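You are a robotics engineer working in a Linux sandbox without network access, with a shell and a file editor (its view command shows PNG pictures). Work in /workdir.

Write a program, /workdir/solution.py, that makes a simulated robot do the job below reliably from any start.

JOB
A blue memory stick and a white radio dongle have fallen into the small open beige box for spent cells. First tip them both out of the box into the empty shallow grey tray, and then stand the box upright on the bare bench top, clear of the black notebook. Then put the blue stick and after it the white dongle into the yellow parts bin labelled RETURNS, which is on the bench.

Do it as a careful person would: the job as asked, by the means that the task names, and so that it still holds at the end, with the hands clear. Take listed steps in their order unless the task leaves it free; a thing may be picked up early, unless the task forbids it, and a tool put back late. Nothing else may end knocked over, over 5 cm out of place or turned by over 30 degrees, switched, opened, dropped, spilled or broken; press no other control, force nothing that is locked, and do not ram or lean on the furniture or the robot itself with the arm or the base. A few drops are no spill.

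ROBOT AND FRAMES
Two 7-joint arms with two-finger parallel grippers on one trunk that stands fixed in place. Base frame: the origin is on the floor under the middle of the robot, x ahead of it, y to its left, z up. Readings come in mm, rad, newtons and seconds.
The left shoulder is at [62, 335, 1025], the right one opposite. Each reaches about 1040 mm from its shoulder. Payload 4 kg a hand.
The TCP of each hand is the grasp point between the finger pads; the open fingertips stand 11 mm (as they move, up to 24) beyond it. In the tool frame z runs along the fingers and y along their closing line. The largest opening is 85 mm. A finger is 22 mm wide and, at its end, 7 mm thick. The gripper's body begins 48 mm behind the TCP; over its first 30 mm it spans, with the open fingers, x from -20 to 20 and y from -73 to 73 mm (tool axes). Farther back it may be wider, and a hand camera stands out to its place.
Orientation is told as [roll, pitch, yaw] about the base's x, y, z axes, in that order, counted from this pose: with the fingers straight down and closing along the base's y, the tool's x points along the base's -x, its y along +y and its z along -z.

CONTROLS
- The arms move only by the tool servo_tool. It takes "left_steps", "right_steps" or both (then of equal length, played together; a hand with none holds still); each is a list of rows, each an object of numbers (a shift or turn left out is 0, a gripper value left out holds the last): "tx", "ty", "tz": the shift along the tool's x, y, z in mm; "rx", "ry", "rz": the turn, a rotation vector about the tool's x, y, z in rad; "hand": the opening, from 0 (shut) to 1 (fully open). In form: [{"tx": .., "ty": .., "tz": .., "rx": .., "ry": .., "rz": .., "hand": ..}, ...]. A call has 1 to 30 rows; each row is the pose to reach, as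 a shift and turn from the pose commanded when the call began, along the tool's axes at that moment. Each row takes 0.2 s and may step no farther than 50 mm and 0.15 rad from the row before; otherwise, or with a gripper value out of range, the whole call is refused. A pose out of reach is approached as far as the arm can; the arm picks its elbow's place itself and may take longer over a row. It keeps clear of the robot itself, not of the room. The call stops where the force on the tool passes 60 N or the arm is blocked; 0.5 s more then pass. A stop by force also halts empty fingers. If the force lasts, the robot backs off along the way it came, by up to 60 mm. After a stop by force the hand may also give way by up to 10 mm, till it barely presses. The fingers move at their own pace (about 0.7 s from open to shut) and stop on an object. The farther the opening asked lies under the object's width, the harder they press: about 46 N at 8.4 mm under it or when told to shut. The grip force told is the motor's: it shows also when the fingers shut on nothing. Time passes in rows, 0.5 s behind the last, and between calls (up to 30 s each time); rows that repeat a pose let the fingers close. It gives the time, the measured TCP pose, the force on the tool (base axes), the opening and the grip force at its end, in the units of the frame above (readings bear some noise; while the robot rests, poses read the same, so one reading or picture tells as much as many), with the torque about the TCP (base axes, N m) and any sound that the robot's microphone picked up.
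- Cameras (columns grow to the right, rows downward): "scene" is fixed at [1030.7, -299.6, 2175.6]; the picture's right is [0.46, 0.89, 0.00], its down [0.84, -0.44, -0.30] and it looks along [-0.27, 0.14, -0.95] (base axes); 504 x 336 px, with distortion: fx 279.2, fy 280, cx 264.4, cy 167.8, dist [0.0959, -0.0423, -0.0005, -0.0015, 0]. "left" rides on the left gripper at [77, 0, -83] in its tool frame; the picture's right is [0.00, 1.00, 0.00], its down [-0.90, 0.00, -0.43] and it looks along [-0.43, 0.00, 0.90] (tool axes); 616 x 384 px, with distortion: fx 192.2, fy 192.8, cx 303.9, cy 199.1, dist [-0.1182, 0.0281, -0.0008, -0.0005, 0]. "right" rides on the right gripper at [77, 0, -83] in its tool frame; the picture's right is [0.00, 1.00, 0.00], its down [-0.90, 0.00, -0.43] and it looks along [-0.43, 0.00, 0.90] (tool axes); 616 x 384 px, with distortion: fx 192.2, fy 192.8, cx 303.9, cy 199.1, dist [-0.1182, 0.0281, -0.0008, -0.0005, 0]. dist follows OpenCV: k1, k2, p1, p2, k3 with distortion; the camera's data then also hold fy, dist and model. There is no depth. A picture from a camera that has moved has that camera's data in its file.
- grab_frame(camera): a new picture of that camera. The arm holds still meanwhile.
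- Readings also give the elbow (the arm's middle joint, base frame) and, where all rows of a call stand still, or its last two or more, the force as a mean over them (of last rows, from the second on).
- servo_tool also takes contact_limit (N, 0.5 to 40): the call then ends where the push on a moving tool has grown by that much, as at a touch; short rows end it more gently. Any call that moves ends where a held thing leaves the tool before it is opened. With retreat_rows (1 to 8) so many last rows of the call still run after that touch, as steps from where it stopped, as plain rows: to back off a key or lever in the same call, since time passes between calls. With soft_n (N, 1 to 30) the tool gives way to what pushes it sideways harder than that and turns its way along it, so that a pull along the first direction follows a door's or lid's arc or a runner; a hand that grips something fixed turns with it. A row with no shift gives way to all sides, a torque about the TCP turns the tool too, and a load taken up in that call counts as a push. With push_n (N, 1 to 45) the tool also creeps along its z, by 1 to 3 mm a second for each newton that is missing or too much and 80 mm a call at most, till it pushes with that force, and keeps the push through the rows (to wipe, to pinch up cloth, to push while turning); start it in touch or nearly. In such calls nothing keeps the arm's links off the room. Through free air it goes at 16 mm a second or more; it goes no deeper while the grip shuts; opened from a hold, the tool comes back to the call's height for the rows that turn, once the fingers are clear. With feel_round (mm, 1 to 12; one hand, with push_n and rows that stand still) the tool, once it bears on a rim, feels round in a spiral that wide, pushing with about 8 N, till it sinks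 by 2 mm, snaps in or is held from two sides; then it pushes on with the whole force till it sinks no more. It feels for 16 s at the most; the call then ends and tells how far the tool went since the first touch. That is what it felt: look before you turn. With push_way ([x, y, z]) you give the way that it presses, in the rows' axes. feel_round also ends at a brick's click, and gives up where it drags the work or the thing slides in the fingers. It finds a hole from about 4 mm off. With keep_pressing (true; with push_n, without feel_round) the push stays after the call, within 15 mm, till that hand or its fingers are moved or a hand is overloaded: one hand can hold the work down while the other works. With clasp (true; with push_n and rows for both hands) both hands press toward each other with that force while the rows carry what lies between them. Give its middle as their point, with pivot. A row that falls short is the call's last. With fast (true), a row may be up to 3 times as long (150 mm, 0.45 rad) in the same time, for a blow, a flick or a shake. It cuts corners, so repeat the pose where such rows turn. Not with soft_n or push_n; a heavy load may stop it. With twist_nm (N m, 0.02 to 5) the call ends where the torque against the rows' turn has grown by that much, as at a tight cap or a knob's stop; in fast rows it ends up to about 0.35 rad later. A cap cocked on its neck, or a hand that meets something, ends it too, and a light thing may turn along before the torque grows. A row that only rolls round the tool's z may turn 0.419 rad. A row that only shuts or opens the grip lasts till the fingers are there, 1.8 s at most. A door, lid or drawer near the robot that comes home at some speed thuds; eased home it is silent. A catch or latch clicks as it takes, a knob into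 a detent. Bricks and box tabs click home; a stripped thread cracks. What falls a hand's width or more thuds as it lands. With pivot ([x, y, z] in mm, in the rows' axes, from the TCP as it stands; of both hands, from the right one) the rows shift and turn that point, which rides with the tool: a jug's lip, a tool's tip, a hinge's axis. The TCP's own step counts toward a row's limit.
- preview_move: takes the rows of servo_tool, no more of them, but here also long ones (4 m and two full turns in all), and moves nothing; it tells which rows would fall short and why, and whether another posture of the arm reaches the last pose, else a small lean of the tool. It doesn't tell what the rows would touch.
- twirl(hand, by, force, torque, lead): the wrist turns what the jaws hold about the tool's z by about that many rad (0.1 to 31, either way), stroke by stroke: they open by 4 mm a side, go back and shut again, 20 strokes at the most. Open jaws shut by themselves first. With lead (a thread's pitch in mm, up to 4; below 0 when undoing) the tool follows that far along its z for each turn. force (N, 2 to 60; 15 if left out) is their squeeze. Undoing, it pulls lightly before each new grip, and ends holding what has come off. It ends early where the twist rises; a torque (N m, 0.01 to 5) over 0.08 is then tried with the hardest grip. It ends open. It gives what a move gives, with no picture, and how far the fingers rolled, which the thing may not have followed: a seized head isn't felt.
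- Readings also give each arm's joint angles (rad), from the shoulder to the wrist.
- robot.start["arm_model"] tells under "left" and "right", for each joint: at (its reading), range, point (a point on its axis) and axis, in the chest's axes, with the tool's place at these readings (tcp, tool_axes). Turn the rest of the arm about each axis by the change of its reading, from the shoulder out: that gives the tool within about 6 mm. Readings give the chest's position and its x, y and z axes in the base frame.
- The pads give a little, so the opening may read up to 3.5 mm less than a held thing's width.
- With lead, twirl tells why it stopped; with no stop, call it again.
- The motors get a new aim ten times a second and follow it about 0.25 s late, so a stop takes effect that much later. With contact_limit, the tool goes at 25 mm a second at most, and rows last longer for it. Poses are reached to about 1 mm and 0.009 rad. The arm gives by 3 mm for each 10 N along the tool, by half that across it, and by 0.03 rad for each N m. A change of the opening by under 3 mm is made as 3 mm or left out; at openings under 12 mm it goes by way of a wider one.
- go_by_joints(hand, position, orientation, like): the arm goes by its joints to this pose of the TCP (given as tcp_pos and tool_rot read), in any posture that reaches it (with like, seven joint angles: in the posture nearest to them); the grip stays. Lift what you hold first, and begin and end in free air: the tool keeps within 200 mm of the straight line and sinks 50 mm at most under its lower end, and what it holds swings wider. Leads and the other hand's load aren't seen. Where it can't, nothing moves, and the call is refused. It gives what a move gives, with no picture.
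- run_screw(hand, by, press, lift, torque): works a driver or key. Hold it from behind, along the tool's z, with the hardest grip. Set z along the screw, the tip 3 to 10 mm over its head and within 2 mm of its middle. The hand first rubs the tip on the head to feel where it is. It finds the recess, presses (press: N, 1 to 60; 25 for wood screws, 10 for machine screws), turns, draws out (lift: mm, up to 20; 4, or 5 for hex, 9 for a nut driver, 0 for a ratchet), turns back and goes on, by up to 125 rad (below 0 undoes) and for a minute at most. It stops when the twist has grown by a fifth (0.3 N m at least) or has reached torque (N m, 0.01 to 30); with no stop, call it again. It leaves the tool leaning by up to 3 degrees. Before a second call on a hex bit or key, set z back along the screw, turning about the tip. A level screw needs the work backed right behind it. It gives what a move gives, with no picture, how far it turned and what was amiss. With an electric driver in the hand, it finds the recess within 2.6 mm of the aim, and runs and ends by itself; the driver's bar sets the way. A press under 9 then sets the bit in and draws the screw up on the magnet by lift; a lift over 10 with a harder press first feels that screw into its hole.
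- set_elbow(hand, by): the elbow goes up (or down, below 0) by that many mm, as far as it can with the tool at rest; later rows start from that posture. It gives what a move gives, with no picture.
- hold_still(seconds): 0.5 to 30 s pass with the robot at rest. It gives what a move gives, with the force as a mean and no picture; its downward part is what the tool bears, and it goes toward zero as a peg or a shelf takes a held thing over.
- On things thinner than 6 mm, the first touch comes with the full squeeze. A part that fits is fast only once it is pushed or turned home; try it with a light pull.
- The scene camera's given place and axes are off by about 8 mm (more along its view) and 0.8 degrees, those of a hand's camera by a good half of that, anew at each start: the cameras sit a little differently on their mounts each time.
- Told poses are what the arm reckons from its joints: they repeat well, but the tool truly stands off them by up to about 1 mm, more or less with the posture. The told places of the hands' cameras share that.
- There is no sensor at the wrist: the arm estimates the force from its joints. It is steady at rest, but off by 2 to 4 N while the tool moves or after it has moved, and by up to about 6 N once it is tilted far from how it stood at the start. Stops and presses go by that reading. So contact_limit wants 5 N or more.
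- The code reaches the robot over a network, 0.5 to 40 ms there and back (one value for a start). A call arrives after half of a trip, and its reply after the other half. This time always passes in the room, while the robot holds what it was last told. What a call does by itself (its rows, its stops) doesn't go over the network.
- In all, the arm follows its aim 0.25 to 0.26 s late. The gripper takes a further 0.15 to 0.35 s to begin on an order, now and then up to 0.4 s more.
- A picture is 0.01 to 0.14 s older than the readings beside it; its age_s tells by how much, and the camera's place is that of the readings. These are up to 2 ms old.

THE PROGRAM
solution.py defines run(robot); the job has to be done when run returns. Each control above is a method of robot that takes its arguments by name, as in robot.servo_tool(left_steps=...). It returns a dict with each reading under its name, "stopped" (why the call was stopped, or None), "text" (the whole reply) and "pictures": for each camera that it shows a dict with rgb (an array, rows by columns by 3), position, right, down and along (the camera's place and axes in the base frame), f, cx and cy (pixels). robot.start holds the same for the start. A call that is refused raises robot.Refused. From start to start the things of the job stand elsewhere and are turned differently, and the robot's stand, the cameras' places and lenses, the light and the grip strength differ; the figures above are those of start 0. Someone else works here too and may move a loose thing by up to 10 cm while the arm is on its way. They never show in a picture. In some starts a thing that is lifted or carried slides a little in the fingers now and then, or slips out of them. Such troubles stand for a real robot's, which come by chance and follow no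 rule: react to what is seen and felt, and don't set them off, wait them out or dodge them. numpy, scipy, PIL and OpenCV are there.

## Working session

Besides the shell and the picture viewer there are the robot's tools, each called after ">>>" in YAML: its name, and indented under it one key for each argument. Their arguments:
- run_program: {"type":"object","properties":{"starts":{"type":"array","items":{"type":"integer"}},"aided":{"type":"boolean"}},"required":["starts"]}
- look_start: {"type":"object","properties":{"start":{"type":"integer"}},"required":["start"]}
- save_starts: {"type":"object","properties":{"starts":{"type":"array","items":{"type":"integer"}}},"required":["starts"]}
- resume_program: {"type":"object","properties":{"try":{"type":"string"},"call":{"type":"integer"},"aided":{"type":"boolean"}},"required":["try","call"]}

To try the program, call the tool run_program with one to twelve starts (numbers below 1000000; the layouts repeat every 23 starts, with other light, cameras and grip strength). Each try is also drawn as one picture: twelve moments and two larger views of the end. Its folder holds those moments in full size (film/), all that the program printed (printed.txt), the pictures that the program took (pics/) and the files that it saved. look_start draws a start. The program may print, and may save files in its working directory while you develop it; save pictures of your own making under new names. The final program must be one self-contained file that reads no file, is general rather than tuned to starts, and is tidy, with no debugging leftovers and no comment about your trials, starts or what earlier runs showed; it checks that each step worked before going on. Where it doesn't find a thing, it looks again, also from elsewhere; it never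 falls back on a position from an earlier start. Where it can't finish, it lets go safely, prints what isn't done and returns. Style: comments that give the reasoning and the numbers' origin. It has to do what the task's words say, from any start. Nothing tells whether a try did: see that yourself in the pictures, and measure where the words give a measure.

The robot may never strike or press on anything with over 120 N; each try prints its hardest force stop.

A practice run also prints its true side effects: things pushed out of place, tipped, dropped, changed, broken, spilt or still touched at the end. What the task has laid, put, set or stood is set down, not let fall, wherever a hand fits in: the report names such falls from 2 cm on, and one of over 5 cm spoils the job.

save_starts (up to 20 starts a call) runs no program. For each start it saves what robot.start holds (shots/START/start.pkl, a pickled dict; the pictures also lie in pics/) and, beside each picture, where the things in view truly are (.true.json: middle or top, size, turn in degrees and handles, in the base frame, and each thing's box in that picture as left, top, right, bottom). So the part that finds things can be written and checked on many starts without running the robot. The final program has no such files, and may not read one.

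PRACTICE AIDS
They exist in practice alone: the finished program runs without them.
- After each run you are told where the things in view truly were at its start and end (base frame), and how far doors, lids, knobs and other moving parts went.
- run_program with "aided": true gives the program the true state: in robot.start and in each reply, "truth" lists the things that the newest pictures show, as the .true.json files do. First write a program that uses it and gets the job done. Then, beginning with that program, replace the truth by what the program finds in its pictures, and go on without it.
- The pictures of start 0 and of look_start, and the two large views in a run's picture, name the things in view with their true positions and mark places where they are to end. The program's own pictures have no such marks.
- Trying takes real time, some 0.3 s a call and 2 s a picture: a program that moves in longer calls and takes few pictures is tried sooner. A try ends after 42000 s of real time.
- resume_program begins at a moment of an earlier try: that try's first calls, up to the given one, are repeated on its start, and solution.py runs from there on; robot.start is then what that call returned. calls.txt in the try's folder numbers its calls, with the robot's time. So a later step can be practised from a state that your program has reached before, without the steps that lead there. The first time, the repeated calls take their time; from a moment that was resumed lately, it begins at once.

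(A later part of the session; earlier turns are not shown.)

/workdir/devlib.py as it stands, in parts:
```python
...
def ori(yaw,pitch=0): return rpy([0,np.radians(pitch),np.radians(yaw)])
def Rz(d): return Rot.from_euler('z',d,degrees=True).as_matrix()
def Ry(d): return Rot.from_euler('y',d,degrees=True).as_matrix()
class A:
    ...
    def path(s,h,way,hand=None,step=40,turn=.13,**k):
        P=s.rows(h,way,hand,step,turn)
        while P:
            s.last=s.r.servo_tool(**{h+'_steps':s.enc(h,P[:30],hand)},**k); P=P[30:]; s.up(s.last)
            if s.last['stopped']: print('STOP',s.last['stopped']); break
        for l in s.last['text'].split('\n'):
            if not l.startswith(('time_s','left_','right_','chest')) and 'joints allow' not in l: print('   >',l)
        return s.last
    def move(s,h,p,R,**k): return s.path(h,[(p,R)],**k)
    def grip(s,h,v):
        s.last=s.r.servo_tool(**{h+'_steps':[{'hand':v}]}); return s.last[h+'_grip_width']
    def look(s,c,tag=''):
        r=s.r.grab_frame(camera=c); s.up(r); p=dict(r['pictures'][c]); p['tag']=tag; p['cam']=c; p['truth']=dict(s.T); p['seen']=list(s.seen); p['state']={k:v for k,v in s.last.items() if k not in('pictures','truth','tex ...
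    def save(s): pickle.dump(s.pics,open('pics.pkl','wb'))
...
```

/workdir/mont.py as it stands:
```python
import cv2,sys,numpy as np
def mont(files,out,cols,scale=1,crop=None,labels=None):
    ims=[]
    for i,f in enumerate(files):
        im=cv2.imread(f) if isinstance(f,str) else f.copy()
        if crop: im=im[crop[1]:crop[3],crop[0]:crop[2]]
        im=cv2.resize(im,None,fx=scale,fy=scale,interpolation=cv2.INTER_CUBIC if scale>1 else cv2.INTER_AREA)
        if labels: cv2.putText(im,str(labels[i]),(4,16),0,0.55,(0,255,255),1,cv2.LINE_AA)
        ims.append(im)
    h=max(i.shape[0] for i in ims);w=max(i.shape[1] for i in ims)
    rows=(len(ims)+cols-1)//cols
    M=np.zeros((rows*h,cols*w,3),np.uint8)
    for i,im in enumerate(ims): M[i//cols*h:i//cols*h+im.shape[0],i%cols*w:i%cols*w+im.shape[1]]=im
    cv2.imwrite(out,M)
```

View /workdir/m1.png

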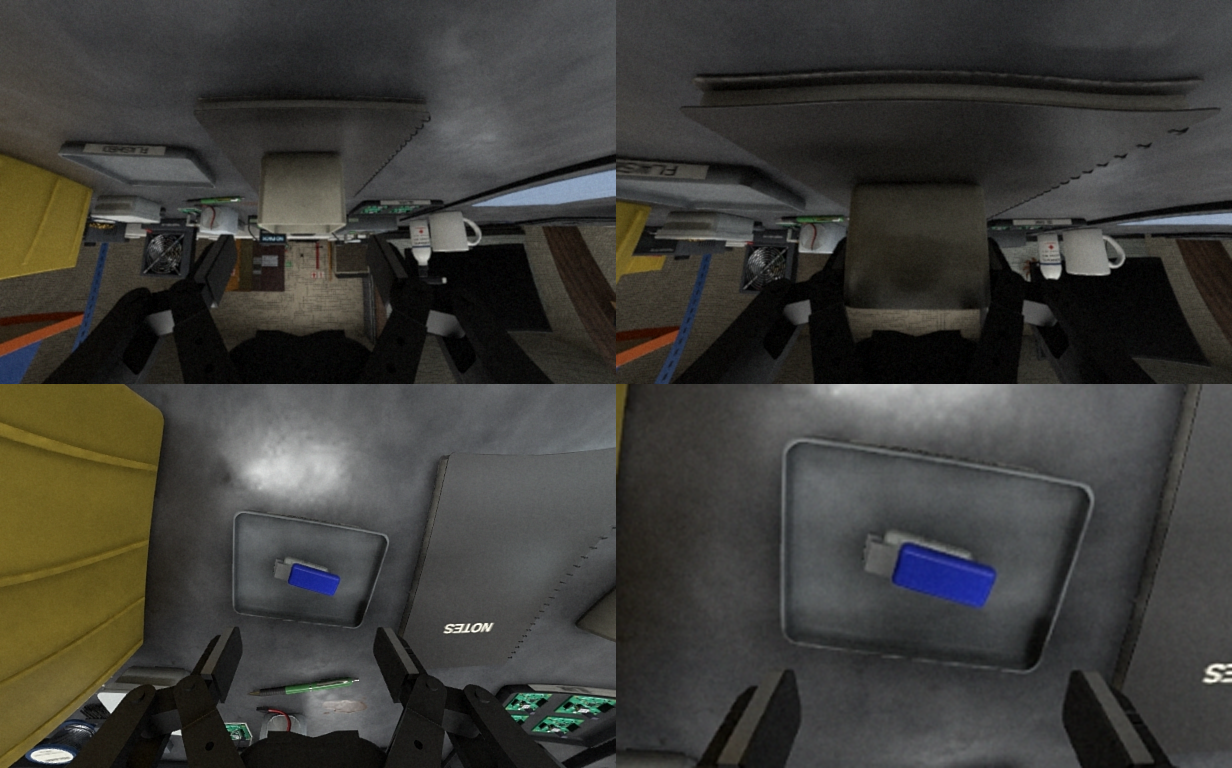

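View /workdir/runs/004_start4/film.png

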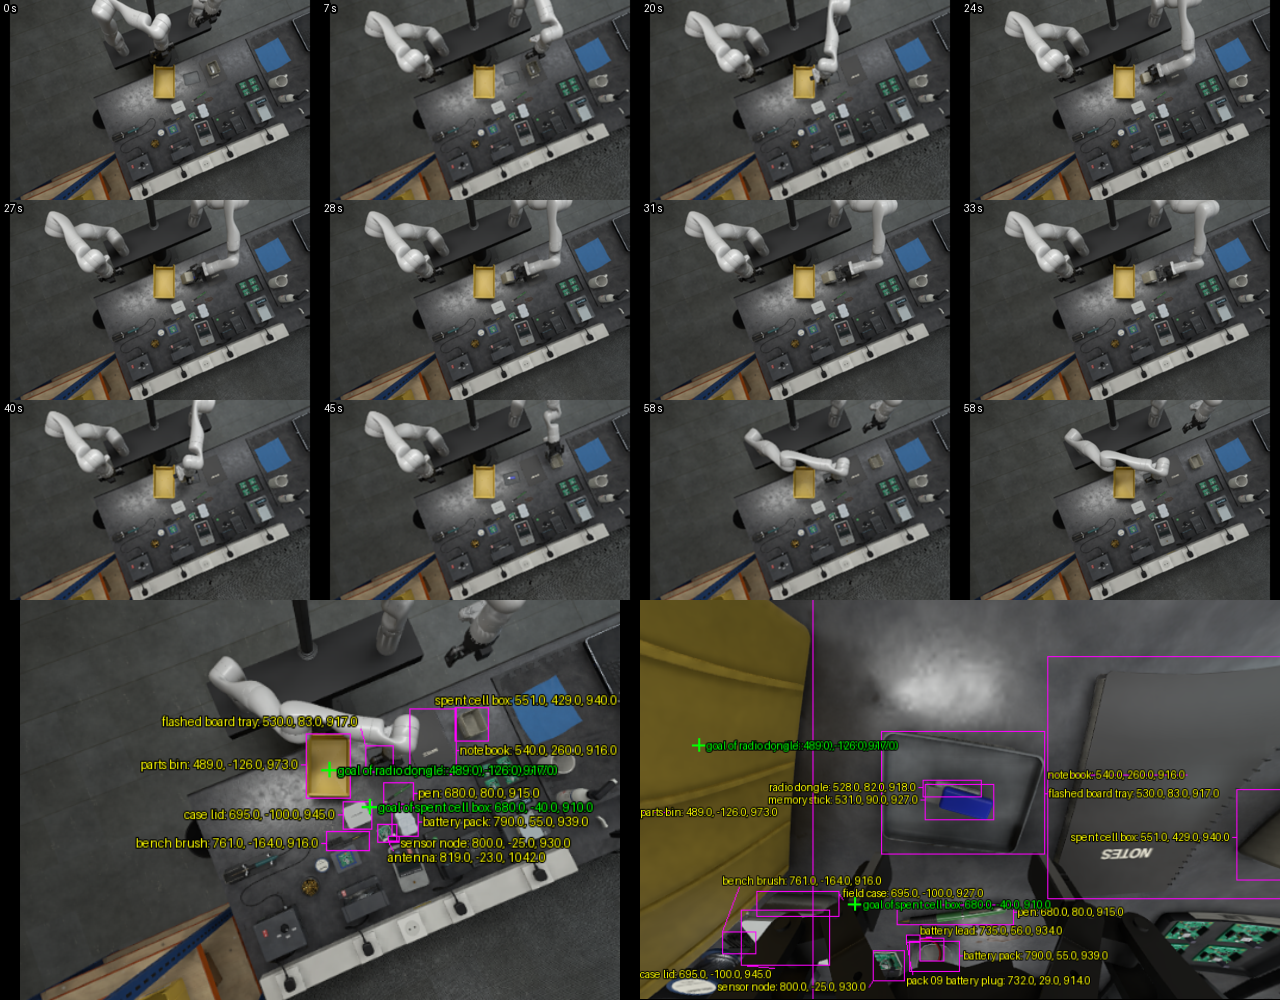

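```bash
cd /workdir; pip list 2>/dev/null | head -40; cat > exp2.py <<'E'
def Rx(d): return Rot.from_euler('x',d,degrees=True).as_matrix()
KEY={(615,14):0,(519,90):1,(560,-24):2,(398,31):3,(530,83):4,(578,-31):5,(530,-42):6,(511,2):7,(425,-103):8,(412,-52):9,(513,59):10,(508,47):11,(576,-18):12,(469,-36):13,(560,38):14,(541,-50):15,(501,-3):16,(424,-144):17,(505,-68):18,(491,-142):19,(411,-16):20,(554,29):21,(489,-35):22}
PAR={0:(28,0),1:(34,0),5:(40,0),8:(46,0),9:(22,15),12:(30,15),13:(38,15),14:(22,30),17:(28,30),18:(34,30),19:(22,40),20:(28,40)}
def run(robot):
    a=A(robot)
    k=KEY[tuple(int(x) for x in a.T['flashed board tray']['centre'][:2])]; H,roll=PAR[k]
    a.move('right',[380,-400,1200],ori(0))
    b=np.array(a.T['spent cell box']['centre'])
    a.move('left',b+[-60,0,130],ori(0,0)); a.look('left','box')
    b=np.array(a.T['spent cell box']['centre']); by=a.T['spent cell box']['yaw']
    al=50
    g=b+Rz(by)@[-17,0,8]; Rg=ori(by,-al)
    a.move('left',g-Rg[:,2]*70,Rg)
    a.move('left',g,Rg,step=15); a.grip('left',0.5)
    a.move('left',g+[0,0,40],Rg,step=15); a.look('scene')
    t=np.array(a.T['flashed board tray']['centre']); ty=a.T['flashed board tray']['yaw']
    d=(ty-45)%180+45
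    rel=np.array([-62,0,-22.])
    def P(th,back,h,r): 
        M=Rz(d)@Rx(r)@Ry(th)
        L=np.array([t[0],t[1],910+h+33*abs(np.sin(np.radians(r)))])+Rz(d)@[-back,25*np.sin(np.radians(r))*1.5,0]
        return L+M@rel, M@ori(0,-al)
    a.path('left',[(g+[0,0,70],ori(by+0,0)),P(70,22,120,0)])
    a.path('left',[P(90,22,H+30,roll),P(92,22,H,roll)])
    a.path('left',[P(th,22,H,roll) for th in np.arange(93,131,1.5)])
    a.path('left',[P(130,35,H+8,roll),P(125,40,H+40,roll)],step=5)
    a.path('left',[P(70,0,150,0),([450,330,1150],ori(0,-10))])
    a.move('right',[t[0]-60,t[1],1120],ori(0))
    a.move('right',[t[0]+20,t[1],1000],ori(0)); a.look('right','tray')
    print('PAR',k,H,roll,'dir',d)
    for n in ('memory stick','radio dongle'):
        q=a.seen.get(n)
        if q: print(n,np.round(Rz(-d)@(np.array(q['centre'])-t)),round((q['yaw']-d+90)%180-90),q['tilt'],q['foot_top_z'])
    a.save()
E
cat devlib.py exp2.py > solution.py
```

```text
(no output)
```

>>> run_program:
  starts: [0,1,5,8,9,12,13,14,17,18,19,20]
  aided: true

```text
start 0: the program ran to its end; ended at 43 s after 16 calls; force stops 0; side effects: cell box tipped; cell box is still touched; picture: runs/005_start0/film.png
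truly, at the start (base frame, mm): spent cell box middle [580.0, 200.0, 953.0], turned 0.0 degrees; flashed board tray middle [615.0, 14.0, 917.0], turned -58.0 degrees; bench top top [730.0, -90.0, 910.0], turned -90.0 degrees; parts bin middle [545.0, -317.0, 972.0], turned -179.0 degrees; radio dongle middle [576.0, 200.0, 939.0], turned -90.0 degrees; notebook middle [590.0, 210.0, 916.0], turned -90.0 degrees
truly, at the end (base frame, mm): spent cell box middle [459.0, 330.0, 1131.0], turned 1.0 degrees; flashed board tray middle [615.0, 14.0, 917.0], turned -58.0 degrees; bench top top [730.0, -90.0, 910.0], turned -90.0 degrees; memory stick middle [604.0, 40.0, 923.0], turned 36.0 degrees; parts bin middle [545.0, -317.0, 972.0], turned -179.0 degrees; radio dongle middle [625.0, 8.0, 918.0], turned 32.0 degrees; pen middle [730.0, 30.0, 915.0], turned -78.0 degrees; battery lead middle [785.0, 6.0, 934.0]; pack 09 battery plug middle [782.0, -21.0, 914.0], turned -2.0 degrees; case lid middle [745.0, -150.0, 945.0], turned -90.0 degrees; battery pack middle [840.0, 5.0, 939.0], turned -92.0 degrees; field case middle [745.0, -150.0, 927.0], turned -90.0 degrees; notebook middle [590.0, 210.0, 916.0], turned -90.0 degrees; sensor node middle [850.0, -75.0, 930.0], turned -84.0 degrees; antenna middle [869.0, -73.0, 1042.0], turned -84.0 degrees; start button middle [940.0, 80.0, 940.0], slid to -0.0 (shut 0.0, open 2.0)
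truly, parts that move: start button slides from 0 (shut) to 2 (open) mm: -0 at the start, -0 to -0 on the way, -0 at the end
PAR 0 28 0 dir 122.0
memory stick [28. -4.  6.] -86 103 [914.0, 931.0]
radio dongle [-10.  -5.   1.] -90 90 [914.0, 923.0]

start 1: the program ran to its end; ended at 49 s after 17 calls; force stops 0; side effects: cell box tipped; cell box is still touched; picture: runs/005_start1/film.png
truly, at the start (base frame, mm): spent cell box middle [580.0, 250.0, 953.0], turned 0.0 degrees; flashed board tray middle [519.0, 90.0, 917.0], turned -13.0 degrees; bench top top [730.0, -40.0, 910.0], turned -90.0 degrees; parts bin middle [493.0, -298.0, 972.0], turned -170.0 degrees; radio dongle middle [576.0, 250.0, 939.0], turned -90.0 degrees; notebook middle [590.0, 260.0, 916.0], turned -90.0 degrees
truly, at the end (base frame, mm): spent cell box middle [458.0, 329.0, 1131.0], turned 1.0 degrees; flashed board tray middle [519.0, 90.0, 917.0], turned -13.0 degrees; bench top top [730.0, -40.0, 910.0], turned -90.0 degrees; memory stick middle [483.0, 92.0, 918.0], turned 14.0 degrees; parts bin middle [493.0, -298.0, 972.0], turned -170.0 degrees; radio dongle middle [515.0, 96.0, 918.0], turned 79.0 degrees; notebook middle [590.0, 260.0, 916.0], turned -90.0 degrees; pen middle [730.0, 80.0, 915.0], turned -78.0 degrees; case lid middle [745.0, -100.0, 945.0], turned -90.0 degrees; field case middle [745.0, -100.0, 927.0], turned -90.0 degrees; battery pack middle [840.0, 55.0, 939.0], turned -92.0 degrees; sensor node middle [850.0, -25.0, 930.0], turned -84.0 degrees; antenna middle [869.0, -23.0, 1042.0], turned -84.0 degrees; bench brush middle [811.0, -164.0, 916.0], turned -90.0 degrees; start button middle [940.0, 130.0, 940.0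], slid to -0.0 (shut 0.0, open 2.0); analyser switch middle [941.0, 25.0, 948.0], turned to -12.0 degrees (shut -12.0, open 12.0)
truly, parts that move: start button slides from 0 (shut) to 2 (open) mm: -0 at the start, -0 to -0 on the way, -0 at the end; analyser switch turns from -12 (shut) to 12 (open) degrees: -12 at the start, -12 to -12 on the way, -12 at the end
PAR 1 34 0 dir 167.0
memory stick [36.  6.  1.] 27 90 [914.0, 922.0]
radio dongle [ 5. -5.  1.] -88 90 [914.0, 923.0]

start 5: the program ran to its end; ended at 49 s after 17 calls; force stops 0; side effects: cell box tipped; cell box is still touched; picture: runs/005_start5/film.png
truly, at the start (base frame, mm): spent cell box middle [530.0, 200.0, 953.0], turned 0.0 degrees; flashed board tray middle [578.0, -31.0, 917.0], turned -14.0 degrees; bench top top [680.0, -90.0, 910.0], turned -90.0 degrees; parts bin middle [460.0, -375.0, 972.0], turned 26.0 degrees; radio dongle middle [526.0, 200.0, 939.0], turned -90.0 degrees; notebook middle [540.0, 210.0, 916.0], turned -90.0 degrees; case lid middle [695.0, -150.0, 945.0], turned -90.0 degrees
truly, at the end (base frame, mm): spent cell box middle [459.0, 330.0, 1132.0], turned 0.0 degrees; flashed board tray middle [577.0, -31.0, 917.0], turned -14.0 degrees; bench top top [680.0, -90.0, 910.0], turned -90.0 degrees; memory stick middle [542.0, -19.0, 918.0], turned 77.0 degrees; parts bin middle [460.0, -375.0, 972.0], turned 26.0 degrees; radio dongle middle [584.0, -30.0, 918.0], turned 75.0 degrees; pen middle [680.0, 30.0, 915.0], turned -78.0 degrees; battery lead middle [735.0, 6.0, 934.0]; pack 09 battery plug middle [732.0, -21.0, 914.0], turned -2.0 degrees; case lid middle [695.0, -150.0, 945.0], turned -90.0 degrees;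 field case middle [695.0, -150.0, 927.0], turned -90.0 degrees; battery pack middle [790.0, 5.0, 939.0], turned -92.0 degrees; sensor node middle [800.0, -75.0, 930.0], turned -84.0 degrees; antenna middle [819.0, -73.0, 1042.0], turned -84.0 degrees; notebook middle [540.0, 210.0, 916.0], turned -90.0 degrees; bench brush middle [761.0, -214.0, 916.0], turned -90.0 degrees
truly, parts that move: sweep button slides from 0 (shut) to 2 (open) mm: -0 at the start, -0 to -0 on the way, -0 at the end; analyser switch turns from -12 (shut) to 12 (open) degrees: -12 at the start, -12 to -12 on the way, -12 at the end; calibration button slides from 0 (shut) to 2 (open) mm: -0 at the start, -0 to -0 on the way, -0 at the end
PAR 5 40 0 dir 166.0
memory stick [38. -3.  1.] -89 90 [914.0, 922.0]
radio dongle [-6. -2.  1.] 89 90 [914.0, 923.0]

start 8: the program ran to its end; ended at 42 s after 16 calls; force stops 0; side effects: cell box tipped; cell box is still touched; picture: runs/005_start8/film.png
truly, at the start (base frame, mm): spent cell box middle [480.0, 200.0, 953.0], turned 0.0 degrees; flashed board tray middle [425.0, -103.0, 917.0], turned -49.0 degrees; bench top top [630.0, -90.0, 910.0], turned -90.0 degrees; parts bin middle [441.0, -365.0, 972.0], turned 143.0 degrees; radio dongle middle [476.0, 200.0, 939.0], turned -90.0 degrees; notebook middle [490.0, 210.0, 916.0], turned -90.0 degrees; case lid middle [645.0, -150.0, 945.0], turned -90.0 degrees; field case middle [645.0, -150.0, 927.0], turned -90.0 degrees; pen middle [630.0, 30.0, 915.0], turned -78.0 degrees
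truly, at the end (base frame, mm): spent cell box middle [459.0, 329.0, 1134.0], turned 0.0 degrees; flashed board tray middle [425.0, -103.0, 917.0], turned -49.0 degrees; bench top top [630.0, -90.0, 910.0], turned -90.0 degrees; memory stick middle [415.0, -96.0, 927.0], turned 72.0 degrees; parts bin middle [441.0, -365.0, 972.0], turned 143.0 degrees; radio dongle middle [409.0, -82.0, 918.0], turned 32.0 degrees; case lid middle [645.0, -150.0, 945.0], turned -90.0 degrees; field case middle [645.0, -150.0, 927.0], turned -90.0 degrees; pen middle [630.0, 30.0, 915.0], turned -78.0 degrees; pack 09 battery plug middle [682.0, -21.0, 914.0], turned -2.0 degrees; notebook middle [490.0, 210.0, 916.0], turned -90.0 degrees; battery lead middle [685.0, 6.0, 934.0]; bench brush middle [711.0, -214.0, 916.0], turned -90.0 degrees; battery pack middle [740.0, 5.0, 939.0], turned -92.0 degrees; sensor node middle [750.0, -75.0, 930.0], turned -84.0 degrees; antenna middle [769.0, -73.0, 1042.0], turned -84.0 degrees
truly, parts that move: start button slides from 0 (shut) to 2 (open) mm: -0 at the start, -0 to -0 on the way, -0 at the end; flash button slides from 0 (shut) to 2 (open) mm: -0 at the start, -0 to -0 on the way, -0 at the end
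PAR 8 46 0 dir 131.0
memory stick [12.  3. 10.] -59 90 [923.0, 931.0]
radio dongle [26. -2.  1.] 81 90 [914.0, 923.0]

start 9: the program ran to its end; ended at 37 s after 16 calls; force stops 0; side effects: cell box tipped; cell box is still touched; picture: runs/005_start9/film.png
truly, at the start (base frame, mm): spent cell box middle [480.0, 150.0, 953.0], turned 0.0 degrees; flashed board tray middle [412.0, -52.0, 917.0], turned -118.0 degrees; bench top top [630.0, -140.0, 910.0], turned -90.0 degrees; memory stick middle [478.0, 150.0, 931.0], turned -90.0 degrees; parts bin middle [446.0, -484.0, 972.0], turned 23.0 degrees; radio dongle middle [476.0, 150.0, 939.0], turned -90.0 degrees; notebook middle [490.0, 160.0, 916.0], turned -90.0 degrees; case lid middle [645.0, -200.0, 945.0], turned -90.0 degrees; field case middle [645.0, -200.0, 927.0], turned -90.0 degrees; pen middle [630.0, -20.0, 915.0], turned -78.0 degrees
truly, at the end (base frame, mm): spent cell box middle [460.0, 329.0, 1135.0], turned 0.0 degrees; flashed board tray middle [412.0, -52.0, 917.0], turned -118.0 degrees; bench top top [630.0, -140.0, 910.0], turned -90.0 degrees; memory stick middle [444.0, -52.0, 918.0], turned 144.0 degrees; parts bin middle [446.0, -484.0, 972.0], turned 23.0 degrees; radio dongle middle [434.0, -21.0, 918.0], turned -31.0 degrees; pen middle [630.0, -20.0, 915.0], turned -78.0 degrees; notebook middle [490.0, 160.0, 916.0], turned -90.0 degrees; battery lead middle [685.0, -44.0, 934.0]; case lid middle [645.0, -200.0, 945.0], turned -90.0 degrees; pack 09 battery plug middle [682.0, -71.0, 914.0], turned -2.0 degrees; field case middle [645.0, -200.0, 927.0], turned -90.0 degrees; battery pack middle [740.0, -45.0, 939.0], turned -92.0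 degrees; radio board middle [682.0, 318.0, 918.0], turned -93.0 degrees; radio board middle [682.0, 392.0, 918.0], turned -88.0 degrees; sensor node middle [750.0, -125.0, 930.0], turned -84.0 degrees
truly, parts that move: sweep button slides from 0 (shut) to 2 (open) mm: -0 at the start, -0 to -0 on the way, -0 at the end
PAR 9 22 15 dir 62.0
memory stick [ 15. -28.   1.] 82 90 [914.0, 922.0]
radio dongle [38. -5.  1.] 87 90 [914.0, 923.0]

start 12: the program ran to its end; ended at 47 s after 16 calls; force stops 0; side effects: cell box tipped; cell box is still touched; picture: runs/005_start12/film.png
truly, at the start (base frame, mm): spent cell box middle [580.0, 200.0, 953.0], turned 0.0 degrees; flashed board tray middle [576.0, -18.0, 917.0], turned -63.0 degrees; bench top top [730.0, -90.0, 910.0], turned -90.0 degrees; parts bin middle [546.0, -385.0, 972.0], turned -137.0 degrees; radio dongle middle [576.0, 200.0, 939.0], turned -90.0 degrees; notebook middle [590.0, 210.0, 916.0], turned -90.0 degrees
truly, at the end (base frame, mm): spent cell box middle [459.0, 331.0, 1131.0], turned 0.0 degrees; flashed board tray middle [576.0, -18.0, 917.0], turned -63.0 degrees; bench top top [730.0, -90.0, 910.0], turned -90.0 degrees; memory stick middle [586.0, -10.0, 927.0], turned 29.0 degrees; parts bin middle [546.0, -385.0, 972.0], turned -137.0 degrees; radio dongle middle [577.0, -5.0, 918.0], turned 17.0 degrees; pen middle [730.0, 30.0, 915.0], turned -78.0 degrees; battery lead middle [785.0, 6.0, 934.0]; pack 09 battery plug middle [782.0, -21.0, 914.0], turned -2.0 degrees; case lid middle [745.0, -150.0, 945.0], turned -90.0 degrees; field case middle [745.0, -150.0, 927.0], turned -90.0 degrees; notebook middle [590.0, 210.0, 916.0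], turned -90.0 degrees; battery pack middle [840.0, 5.0, 939.0], turned -92.0 degrees; sensor node middle [850.0, -75.0, 930.0], turned -84.0 degrees; antenna middle [869.0, -73.0, 1042.0], turned -84.0 degrees; bench brush middle [811.0, -214.0, 916.0], turned -90.0 degrees
truly, parts that move: analyser switch turns from -12 (shut) to 12 (open) degrees: -12 at the start, -12 to -12 on the way, -12 at the end
PAR 12 30 15 dir 117.0
memory stick [  3. -13.  10.] -88 90 [923.0, 931.0]
radio dongle [11. -7.  1.] 80 90 [914.0, 923.0]

start 13: the program ran to its end; ended at 36 s after 16 calls; force stops 0; side effects: cell box tipped; cell box is still touched; picture: runs/005_start13/film.png
truly, at the start (base frame, mm): spent cell box middle [480.0, 150.0, 953.0], turned 0.0 degrees; flashed board tray middle [469.0, -36.0, 917.0], turned 60.0 degrees; bench top top [630.0, -140.0, 910.0], turned -90.0 degrees; memory stick middle [478.0, 150.0, 931.0], turned -90.0 degrees; parts bin middle [470.0, -453.0, 972.0], turned 45.0 degrees; radio dongle middle [476.0, 150.0, 939.0], turned -90.0 degrees; notebook middle [490.0, 160.0, 916.0], turned -90.0 degrees; case lid middle [645.0, -200.0, 945.0], turned -90.0 degrees; pen middle [630.0, -20.0, 915.0], turned -78.0 degrees
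truly, at the end (base frame, mm): spent cell box middle [439.0, 330.0, 1107.0], turned 0.0 degrees; flashed board tray middle [469.0, -36.0, 917.0], turned 60.0 degrees; bench top top [630.0, -140.0, 910.0], turned -90.0 degrees; memory stick middle [452.0, -60.0, 918.0], turned -55.0 degrees; parts bin middle [470.0, -453.0, 972.0], turned 45.0 degrees; radio dongle middle [474.0, -22.0, 923.0], turned -145.0 degrees; pen middle [630.0, -20.0, 915.0], turned -78.0 degrees; notebook middle [490.0, 160.0, 916.0], turned -90.0 degrees; battery lead middle [685.0, -44.0, 934.0]; case lid middle [645.0, -200.0, 945.0], turned -90.0 degrees; pack 09 battery plug middle [682.0, -71.0, 914.0], turned -2.0 degrees; field case middle [645.0, -200.0, 927.0], turned -90.0 degrees; battery pack middle [740.0, -45.0, 939.0], turned -92.0 degrees; radio board middle [682.0, 318.0, 918.0], turned -93.0 degrees; radio board middle [682.0, 392.0, 918.0], turned -88.0 degrees; antenna middle [769.0, -123.0, 1042.0], turned -84.0 degrees
   > right hand out of reach, approached as far as the arm can: row 10 (row 10: joint 1 at its end (1 is at the shoulder); short by 11.0 mm and 0.0 rad)
   > right hand out of reach, approached as far as the arm can: row 2 (row 2: joint 1 at its end (1 is at the shoulder); short by 12.0 mm and 0.0 rad)
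PAR 13 38 15 dir 60.0
memory stick [-29.   3.   1.] 65 90 [914.0, 922.0]
radio dongle [15.  3.  6.] -25 90 [914.0, 933.0]

start 14: the program ran to its end; ended at 49 s after 16 calls; force stops 0; side effects: cell box tipped; cell box is still touched; picture: runs/005_start14/film.png
truly, at the start (base frame, mm): spent cell box middle [580.0, 250.0, 953.0], turned 0.0 degrees; flashed board tray middle [560.0, 38.0, 917.0], turned -25.0 degrees; bench top top [730.0, -40.0, 910.0], turned -90.0 degrees; parts bin middle [515.0, -348.0, 972.0], turned -147.0 degrees; radio dongle middle [576.0, 250.0, 939.0], turned -90.0 degrees; notebook middle [590.0, 260.0, 916.0], turned -90.0 degrees
truly, at the end (base frame, mm): spent cell box middle [463.0, 329.0, 1126.0], turned 0.0 degrees; flashed board tray middle [560.0, 38.0, 917.0], turned -25.0 degrees; bench top top [730.0, -40.0, 910.0], turned -90.0 degrees; memory stick middle [527.0, 51.0, 924.0], turned 76.0 degrees; parts bin middle [515.0, -348.0, 972.0], turned -147.0 degrees; radio dongle middle [554.0, 34.0, 918.0], turned 73.0 degrees; pen middle [730.0, 80.0, 915.0], turned -78.0 degrees; battery lead middle [785.0, 56.0, 934.0]; pack 09 battery plug middle [782.0, 29.0, 914.0], turned -2.0 degrees; case lid middle [745.0, -100.0, 945.0], turned -90.0 degrees; field case middle [745.0, -100.0, 927.0], turned -90.0 degrees; notebook middle [590.0, 260.0, 916.0], turned -90.0 degrees; battery pack middle [840.0, 55.0, 939.0], turned -92.0 degrees; sensor node middle [850.0, -25.0, 930.0], turned -84.0 degrees; antenna middle [869.0, -23.0, 1042.0], turned -84.0 degrees; bench brush middle [811.0, -164.0, 916.0], turned -90.0 degrees
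truly, parts that move: sweep button slides from 0 (shut) to 2 (open) mm: -0 at the start, -0 to -0 on the way, -0 at the end; analyser switch turns from -12 (shut) to 12 (open) degrees: -12 at the start, -12 to -12 on the way, -12 at the end
PAR 14 22 30 dir 155.0
memory stick [35.  2.  7.] -79 107 [914.0, 933.0]
radio dongle [4. 6. 1.] -82 90 [914.0, 923.0]

start 17: the program ran to its end; ended at 42 s after 16 calls; force stops 0; side effects: cell box is still touched; picture: runs/005_start17/film.png
truly, at the start (base frame, mm): spent cell box middle [480.0, 200.0, 953.0], turned 0.0 degrees; flashed board tray middle [424.0, -144.0, 917.0], turned -55.0 degrees; bench top top [630.0, -90.0, 910.0], turned -90.0 degrees; parts bin middle [482.0, -441.0, 972.0], turned 60.0 degrees; radio dongle middle [476.0, 200.0, 939.0], turned -90.0 degrees; notebook middle [490.0, 210.0, 916.0], turned -90.0 degrees; case lid middle [645.0, -150.0, 945.0], turned -90.0 degrees; pen middle [630.0, 30.0, 915.0], turned -78.0 degrees; field case middle [645.0, -150.0, 927.0], turned -90.0 degrees
truly, at the end (base frame, mm): spent cell box middle [464.0, 330.0, 1124.0], turned 0.0 degrees; flashed board tray middle [423.0, -143.0, 917.0], turned -55.0 degrees; bench top top [630.0, -90.0, 910.0], turned -90.0 degrees; memory stick middle [395.0, -119.0, 918.0], turned 36.0 degrees; parts bin middle [482.0, -441.0, 972.0], turned 60.0 degrees; radio dongle middle [415.0, -160.0, 918.0], turned 22.0 degrees; case lid middle [645.0, -150.0, 945.0], turned -90.0 degrees; field case middle [645.0, -150.0, 927.0], turned -90.0 degrees; notebook middle [490.0, 210.0, 916.0], turned -90.0 degrees; pen middle [630.0, 30.0, 915.0], turned -78.0 degrees; pack 09 battery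 plug middle [682.0, -21.0, 914.0], turned -2.0 degrees; battery lead middle [685.0, 6.0, 934.0]; bench brush middle [711.0, -214.0, 916.0], turned -90.0 degrees; sensor node middle [750.0, -75.0, 930.0], turned -84.0 degrees; radio board middle [682.0, 368.0, 918.0], turned -93.0 degrees; antenna middle [769.0, -73.0, 1042.0], turned -84.0 degrees
truly, parts that move: start button slides from 0 (shut) to 2 (open) mm: -0 at the start, -0 to -0 on the way, -0 at the end; flash button slides from 0 (shut) to 2 (open) mm: -0 at the start, -0 to -0 on the way, -0 at the end
PAR 17 28 30 dir 125.0
memory stick [37.  9.  1.] -89 90 [914.0, 922.0]
radio dongle [-8. 17.  1.] 77 90 [914.0, 923.0]

start 18: the program ran to its end; ended at 43 s after 16 calls; force stops 0; side effects: cell box tipped; cell box is still touched; picture: runs/005_start18/film.png
truly, at the start (base frame, mm): spent cell box middle [480.0, 250.0, 953.0], turned 0.0 degrees; flashed board tray middle [505.0, -68.0, 917.0], turned -46.0 degrees; bench top top [630.0, -40.0, 910.0], turned -90.0 degrees; parts bin middle [422.0, -313.0, 972.0], turned -98.0 degrees; radio dongle middle [476.0, 250.0, 939.0], turned -90.0 degrees; notebook middle [490.0, 260.0, 916.0], turned -90.0 degrees; case lid middle [645.0, -100.0, 945.0], turned -90.0 degrees; field case middle [645.0, -100.0, 927.0], turned -90.0 degrees
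truly, at the end (base frame, mm): spent cell box middle [462.0, 330.0, 1096.0], turned 1.0 degrees; flashed board tray middle [507.0, -70.0, 917.0], turned -46.0 degrees; bench top top [630.0, -40.0, 910.0], turned -90.0 degrees; memory stick middle [495.0, -65.0, 918.0], turned 56.0 degrees; parts bin middle [422.0, -313.0, 972.0], turned -98.0 degrees; radio dongle middle [515.0, -104.0, 918.0], turned 67.0 degrees; case lid middle [645.0, -100.0, 945.0], turned -90.0 degrees; field case middle [645.0, -100.0, 927.0], turned -90.0 degrees; pack 09 battery plug middle [682.0, 29.0, 914.0], turned -2.0 degrees; pen middle [630.0, 80.0, 915.0], turned -78.0 degrees; bench brush middle [711.0, -164.0, 916.0], turned -90.0 degrees; notebook middle [490.0, 260.0, 916.0], turned -90.0 degrees; sensor node middle [750.0, -25.0, 930.0], turned -84.0 degrees; antenna middle [769.0, -23.0, 1042.0], turned -84.0 degrees; battery pack middle [740.0, 55.0, 939.0], turned -92.0 degrees; repair board middle [780.0, -200.0, 926.0], turned -90.0 degrees
truly, parts that move: sweep button slides from 0 (shut) to 2 (open) mm: -0 at the start, -0 to -0 on the way, -0 at the end; flash button slides from 0 (shut) to 2 (open) mm: -0 at the start, -0 to -0 on the way, -0 at the end
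   > left hand out of reach, approached as far as the arm can: row 3 (row 3: joint 4 at its end (1 is at the shoulder); short by 8.0 mm and 0.017 rad)
PAR 18 34 30 dir 134.0
memory stick [9. 5. 1.] -78 90 [914.0, 922.0]
radio dongle [-33.  18.   1.] -67 90 [914.0, 923.0]

start 19: the program ran to its end; ended at 42 s after 16 calls; force stops 0; side effects: cell box tipped; cell box is still touched; picture: runs/005_start19/film.png
truly, at the start (base frame, mm): spent cell box middle [530.0, 150.0, 953.0], turned 0.0 degrees; flashed board tray middle [491.0, -142.0, 917.0], turned -76.0 degrees; bench top top [680.0, -140.0, 910.0], turned -90.0 degrees; parts bin middle [474.0, -437.0, 972.0], turned 180.0 degrees; radio dongle middle [526.0, 150.0, 939.0], turned -90.0 degrees; notebook middle [540.0, 160.0, 916.0], turned -90.0 degrees
truly, at the end (base frame, mm): spent cell box middle [459.0, 330.0, 1131.0], turned -1.0 degrees; flashed board tray middle [491.0, -142.0, 917.0], turned -76.0 degrees; bench top top [680.0, -140.0, 910.0], turned -90.0 degrees; memory stick middle [478.0, -116.0, 918.0], turned 7.0 degrees; parts bin middle [474.0, -437.0, 972.0], turned 180.0 degrees; radio dongle middle [463.0, -144.0, 918.0], turned 26.0 degrees; case lid middle [695.0, -200.0, 945.0], turned -90.0 degrees; field case middle [695.0, -200.0, 927.0], turned -90.0 degrees; pen middle [680.0, -20.0, 915.0], turned -78.0 degrees; pack 09 battery plug middle [732.0, -71.0, 914.0], turned -2.0 degrees; battery lead middle [735.0, -44.0, 934.0]; notebook middle [540.0, 160.0, 916.0], turned -90.0 degrees; battery pack middle [790.0, -45.0, 939.0], turned -92.0 degrees; bench brush middle [761.0, -264.0, 916.0], turned -90.0 degrees; sensor node middle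 [800.0, -125.0, 930.0], turned -84.0 degrees; antenna middle [819.0, -123.0, 1042.0], turned -84.0 degrees
truly, parts that move: start button slides from 0 (shut) to 2 (open) mm: -0 at the start, -0 to -0 on the way, -0 at the end
PAR 19 22 40 dir 104.0
memory stick [28.  6.  1.] 83 90 [914.0, 922.0]
radio dongle [ 5. 28.  1.] -78 90 [914.0, 923.0]

start 20: the program ran to its end; ended at 41 s after 16 calls; force stops 0; side effects: cell box tipped; cell box is still touched; picture: runs/005_start20/film.png
truly, at the start (base frame, mm): spent cell box middle [530.0, 150.0, 953.0], turned 0.0 degrees; flashed board tray middle [411.0, -16.0, 917.0], turned -92.0 degrees; bench top top [680.0, -140.0, 910.0], turned -90.0 degrees; parts bin middle [477.0, -352.0, 972.0], turned -104.0 degrees; radio dongle middle [526.0, 150.0, 939.0], turned -90.0 degrees; notebook middle [540.0, 160.0, 916.0], turned -90.0 degrees
truly, at the end (base frame, mm): spent cell box middle [459.0, 329.0, 1132.0], turned 0.0 degrees; flashed board tray middle [411.0, -14.0, 917.0], turned -92.0 degrees; bench top top [680.0, -140.0, 910.0], turned -90.0 degrees; memory stick middle [422.0, 17.0, 918.0], turned 21.0 degrees; parts bin middle [477.0, -352.0, 972.0], turned -104.0 degrees; radio dongle middle [386.0, -2.0, 918.0], turned 7.0 degrees; notebook middle [540.0, 160.0, 916.0], turned -90.0 degrees; pen middle [680.0, -20.0, 915.0], turned -78.0 degrees; case lid middle [695.0, -200.0, 945.0], turned -90.0 degrees; field case middle [695.0, -200.0, 927.0], turned -90.0 degrees; battery pack middle [790.0, -45.0, 939.0], turned -92.0 degrees; radio board middle [732.0, 318.0, 918.0], turned -93.0 degrees; radio board middle [732.0, 392.0, 918.0], turned -88.0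 degrees; blank board tray middle [760.0, 355.0, 917.0], turned -90.0 degrees; microfibre cloth middle [613.0, 608.0, 921.0], its own corners [[503.0, 701.0, 922.0], [518.0, 504.0, 921.0], [716.0, 518.0, 921.0], [701.0, 715.0, 921.0]], 100% lying open; sensor node middle [800.0, -125.0, 930.0], turned -84.0 degrees
truly, parts that move: start button slides from 0 (shut) to 2 (open) mm: -0 at the start, -0 to -0 on the way, -0 at the end
PAR 20 28 40 dir 88.0
memory stick [ 33. -10.   1.] -67 90 [914.0, 922.0]
radio dongle [13. 25.  1.] -81 90 [914.0, 923.0]
```

```bash
cd /workdir; cat > exp3.py <<'E'
def lookat(eye,tgt,up):
    # tool pose whose camera sits at eye and looks at tgt; up = picture's down direction
    al=np.array(tgt,float)-eye; al/=np.linalg.norm(al); r=np.cross(up,al); r/=np.linalg.norm(r); d=np.cross(al,r)
    Cw=np.c_[r,d,al]; s,c=0.4275,0.904; Ct=np.array([[0,1,0],[-c,0,-s],[-s,0,c]]).T
    R=Cw@Ct.T; return np.array(eye)-R@[77,0,-83],R
def run(robot):
    a=A(robot)
    n=np.array(a.T['parts bin']['centre'])
    a.move('left',[450,330,1130],ori(0))
    a.move('right',[480,-60,1085],ori(0),hand=0.35)
    a.move('left',*lookat([480,190,1150],[460,-60,1170],[0,0,1.]),hand=1); a.look('left','side')
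    a.move('right',[480,-60,1085],ori(-90),hand=0.35); a.look('left','camside')
    a.move('right',[480,-60,1085],ori(-180),hand=0.35); a.look('left','side2')
    a.move('right',[480,-60,1085],ori(-270),hand=0.35); a.look('left','back')
    a.move('right',[480,-60,1085],ori(-135),hand=1)
    a.move('left',[450,330,1130],ori(0))
    a.move('right',n+[77,0,130],ori(0)); a.look('right','bin')
    a.move('right',*lookat(n+[0,260,90],n,[0,0,1.])); a.look('right','binfront')
    a.move('right',n+[0,200,160],ori(-90))
    a.move('right',n+[0,-77,130],ori(-90)); a.look('right','bin')
    a.save()
E
cat devlib.py exp3.py > solution.py
```

```text
(no output)
```

>>> run_program:
  starts: [19]
  aided: true

```text
start 19: the program ran to its end; ended at 39 s after 19 calls; force stops 0; side effects: none; picture: runs/006_start19/film.png
truly, at the start (base frame, mm): spent cell box middle [530.0, 150.0, 953.0], turned 0.0 degrees; flashed board tray middle [491.0, -142.0, 917.0], turned -76.0 degrees; bench top top [680.0, -140.0, 910.0], turned -90.0 degrees; parts bin middle [474.0, -437.0, 972.0], turned 180.0 degrees; radio dongle middle [526.0, 150.0, 939.0], turned -90.0 degrees; notebook middle [540.0, 160.0, 916.0], turned -90.0 degrees
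truly, at the end (base frame, mm): spent cell box middle [530.0, 150.0, 953.0], turned 0.0 degrees; flashed board tray middle [491.0, -142.0, 917.0], turned -76.0 degrees; bench top top [680.0, -140.0, 910.0], turned -90.0 degrees; parts bin middle [474.0, -437.0, 972.0], turned 180.0 degrees; radio dongle middle [526.0, 150.0, 939.0], turned -90.0 degrees; notebook middle [540.0, 160.0, 916.0], turned -90.0 degrees; soldering iron middle [720.0, -621.0, 949.0], turned -90.0 degrees; iron rest middle [720.0, -638.0, 937.0], turned -90.0 degrees; radio board middle [732.0, 318.0, 918.0], turned -93.0 degrees; iron cord middle [782.0, -556.0, 917.0]; radio board middle [732.0, 392.0, 918.0], turned -88.0 degrees; blank board tray middle [760.0, 355.0, 917.0], turned -90.0 degrees; microfibre cloth middle [613.0, 608.0, 921.0], its own corners [[503.0, 701.0, 922.0], [518.0, 504.0, 921.0], [716.0, 518.0, 921.0], [701.0, 715.0, 921.0]], 100% lying open; solder reel middle [801.0, -390.0, 926.0], turned -90.0 degrees; radio board middle [789.0, 318.0, 918.0], turned -91.0 degrees; radio board middle [789.0, 392.0, 918.0], turned -89.0 degrees
truly, parts that move: sweep button slides from 0 (shut) to 2 (open) mm: -0 at the start, -0 to -0 on the way, -0 at the end; analyser switch turns from -12 (shut) to 12 (open) degrees: -12 at the start, -12 to -12 on the way, -12 at the end
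   > left hand out of reach, approached as far as the arm can: row 16 (row 16: joint 3, 7 at its end (1 is at the shoulder); short by 17.0 mm and 0.14 rad)
```

```bash
cd /workdir; cat > cam.py <<'E'
import numpy as np, cv2
def project(p,P):
    P=np.asarray(P,float); C=np.array([p['right'],p['down'],p['along']])
    q=(P-p['position'])@C.T; z=np.maximum(q[...,2],1e-3); x=q[...,0]/z; y=q[...,1]/z
    k1,k2,p1,p2,k3=p['dist']; r=x*x+y*y; g=1+r*(k1+r*(k2+r*k3))
    return np.stack([p['f']*(x*g+2*p1*x*y+p2*(r+2*x*x))+p['cx'],p['fy']*(y*g+p1*(r+2*y*y)+2*p2*x*y)+p['cy']],-1)
def plane(p,o,a,b,na,nb,s):
    A,B=np.meshgrid(np.arange(na)*s,np.arange(nb)*s)
    uv=project(p,np.array(o)+A[...,None]*np.array(a)+B[...,None]*np.array(b)).astype(np.float32)
    return cv2.remap(p['rgb'],uv[...,0],uv[...,1],cv2.INTER_CUBIC)
E
python3 - <<'E'
from mont import *
from cam import *
from devlib import rpy
import pickle
P=pickle.load(open('runs/006_start19/pics.pkl','rb'))
out=[]
for p in P[:3]:
    t=np.array(p['state']['right_tcp_pos']); print(t,p['position'],p['state']['right_grip_width'])
    im=plane(p,t+[-130,0,200],[1,0,0],[0,0,-1],520,480,0.5)[...,::-1].copy()
    im=(255*(im/255.)**.55).astype(np.uint8)
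    for k in range(-120,130,20): cv2.line(im,(2*(k+130),0),(2*(k+130),8),(0,255,255)); cv2.putText(im,str(k),(2*(k+130)-12,20),0,.33,(0,255,255))
    for k in range(-20,200,20): cv2.line(im,(0,2*(200-k)),(8,2*(200-k)),(0,255,255)); cv2.putText(im,str(k),(10,2*(200-k)+4),0,.33,(0,255,255))
    for i in range(-120,130,20):
        for k in range(-20,200,20): cv2.circle(im,(2*(i+130),2*(200-k)),1,(0,255,255))
    out.append(im)
for p in P[4:]: out.append(p['rgb'][:,48:568,::-1])
mont(out,'m1.png',3,1)
E
```

```text
[ 480.   -59.3 1084.9] [ 463.9  210.5 1152.7] 29.6
[ 480.2  -60.3 1085.4] [ 463.1  210.  1152.8] 29.6
[ 479.9  -59.4 1084.4] [ 463.1  210.  1152.8] 29.6
```

View /workdir/m1.png

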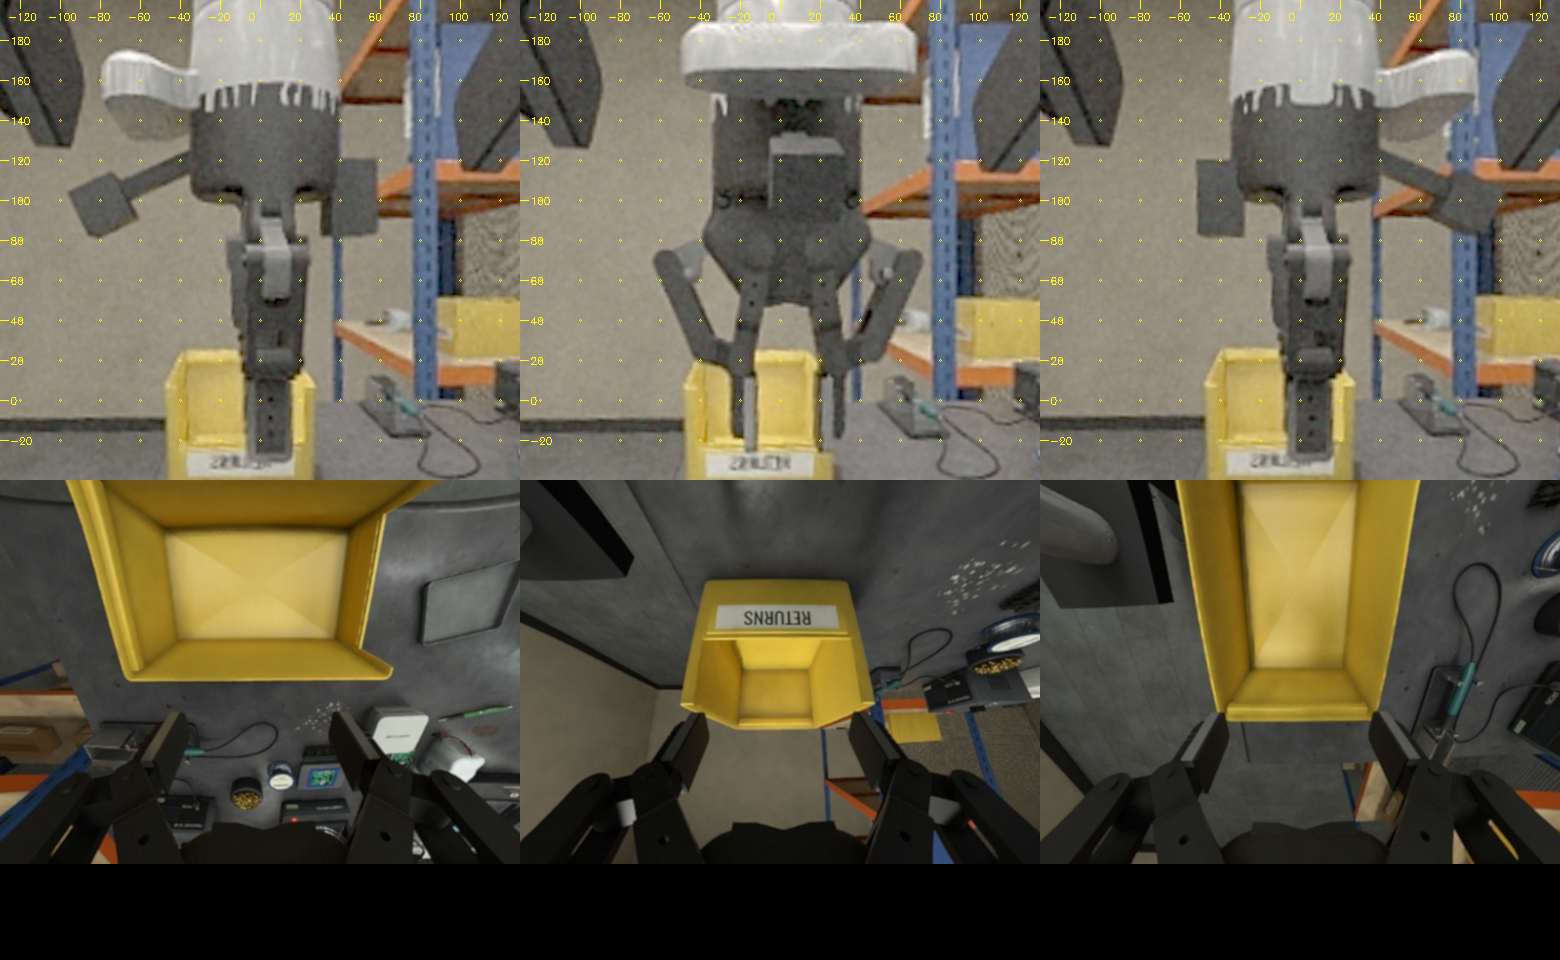

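```bash
cd /workdir; python3 - <<'E'
from mont import *
from cam import *
from devlib import rpy,Rz
import pickle
def grid(p,c,yaw,z,ha,hb,s,st=20,g=.7):
    a=Rz(yaw)@[1,0,0]; b=Rz(yaw)@[0,-1,0]
    o=np.array([c[0],c[1],z])-a*ha-b*hb
    im=plane(p,o,a,b,int(2*ha/s),int(2*hb/s),s)[...,::-1].copy(); im=(255*(im/255.)**g).astype(np.uint8)
    for i in range(-ha//st*st,ha,st):
        cv2.putText(im,str(i),(int((i+ha)/s)-10,10),0,.33,(255,255,0))
        for k in range(-hb//st*st,hb,st):
            cv2.circle(im,(int((i+ha)/s),int((k+hb)/s)),1,(255,0,0),-1)
            cv2.putText(im,str(-k),(0,int((k+hb)/s)+3),0,.33,(255,255,0))
    return im
P=pickle.load(open('runs/006_start19/pics.pkl','rb'))
n=P[4]['truth']['parts bin']
out=[grid(P[4],n['centre'],n['yaw']+90,z,140,100,.5) for z in (1035,975,917)]
P=pickle.load(open('runs/004_start4/pics.pkl','rb'))
t=P[-1]['truth']
out.append(grid(P[-1],t['flashed board tray']['centre'],t['flashed board tray']['yaw'],924,70,50,.25,10))
out.append(grid(P[-1],t['memory stick']['centre'],t['memory stick']['yaw']+90,931,35,25,.125,5))
out.append(grid(P[0],t['spent cell box']['centre'] if 0 else P[0]['truth']['spent cell box']['centre'],0,983,70,50,.25,10))
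mont(out,'m1.png',3,1)
E
```

```text
(no output)
```

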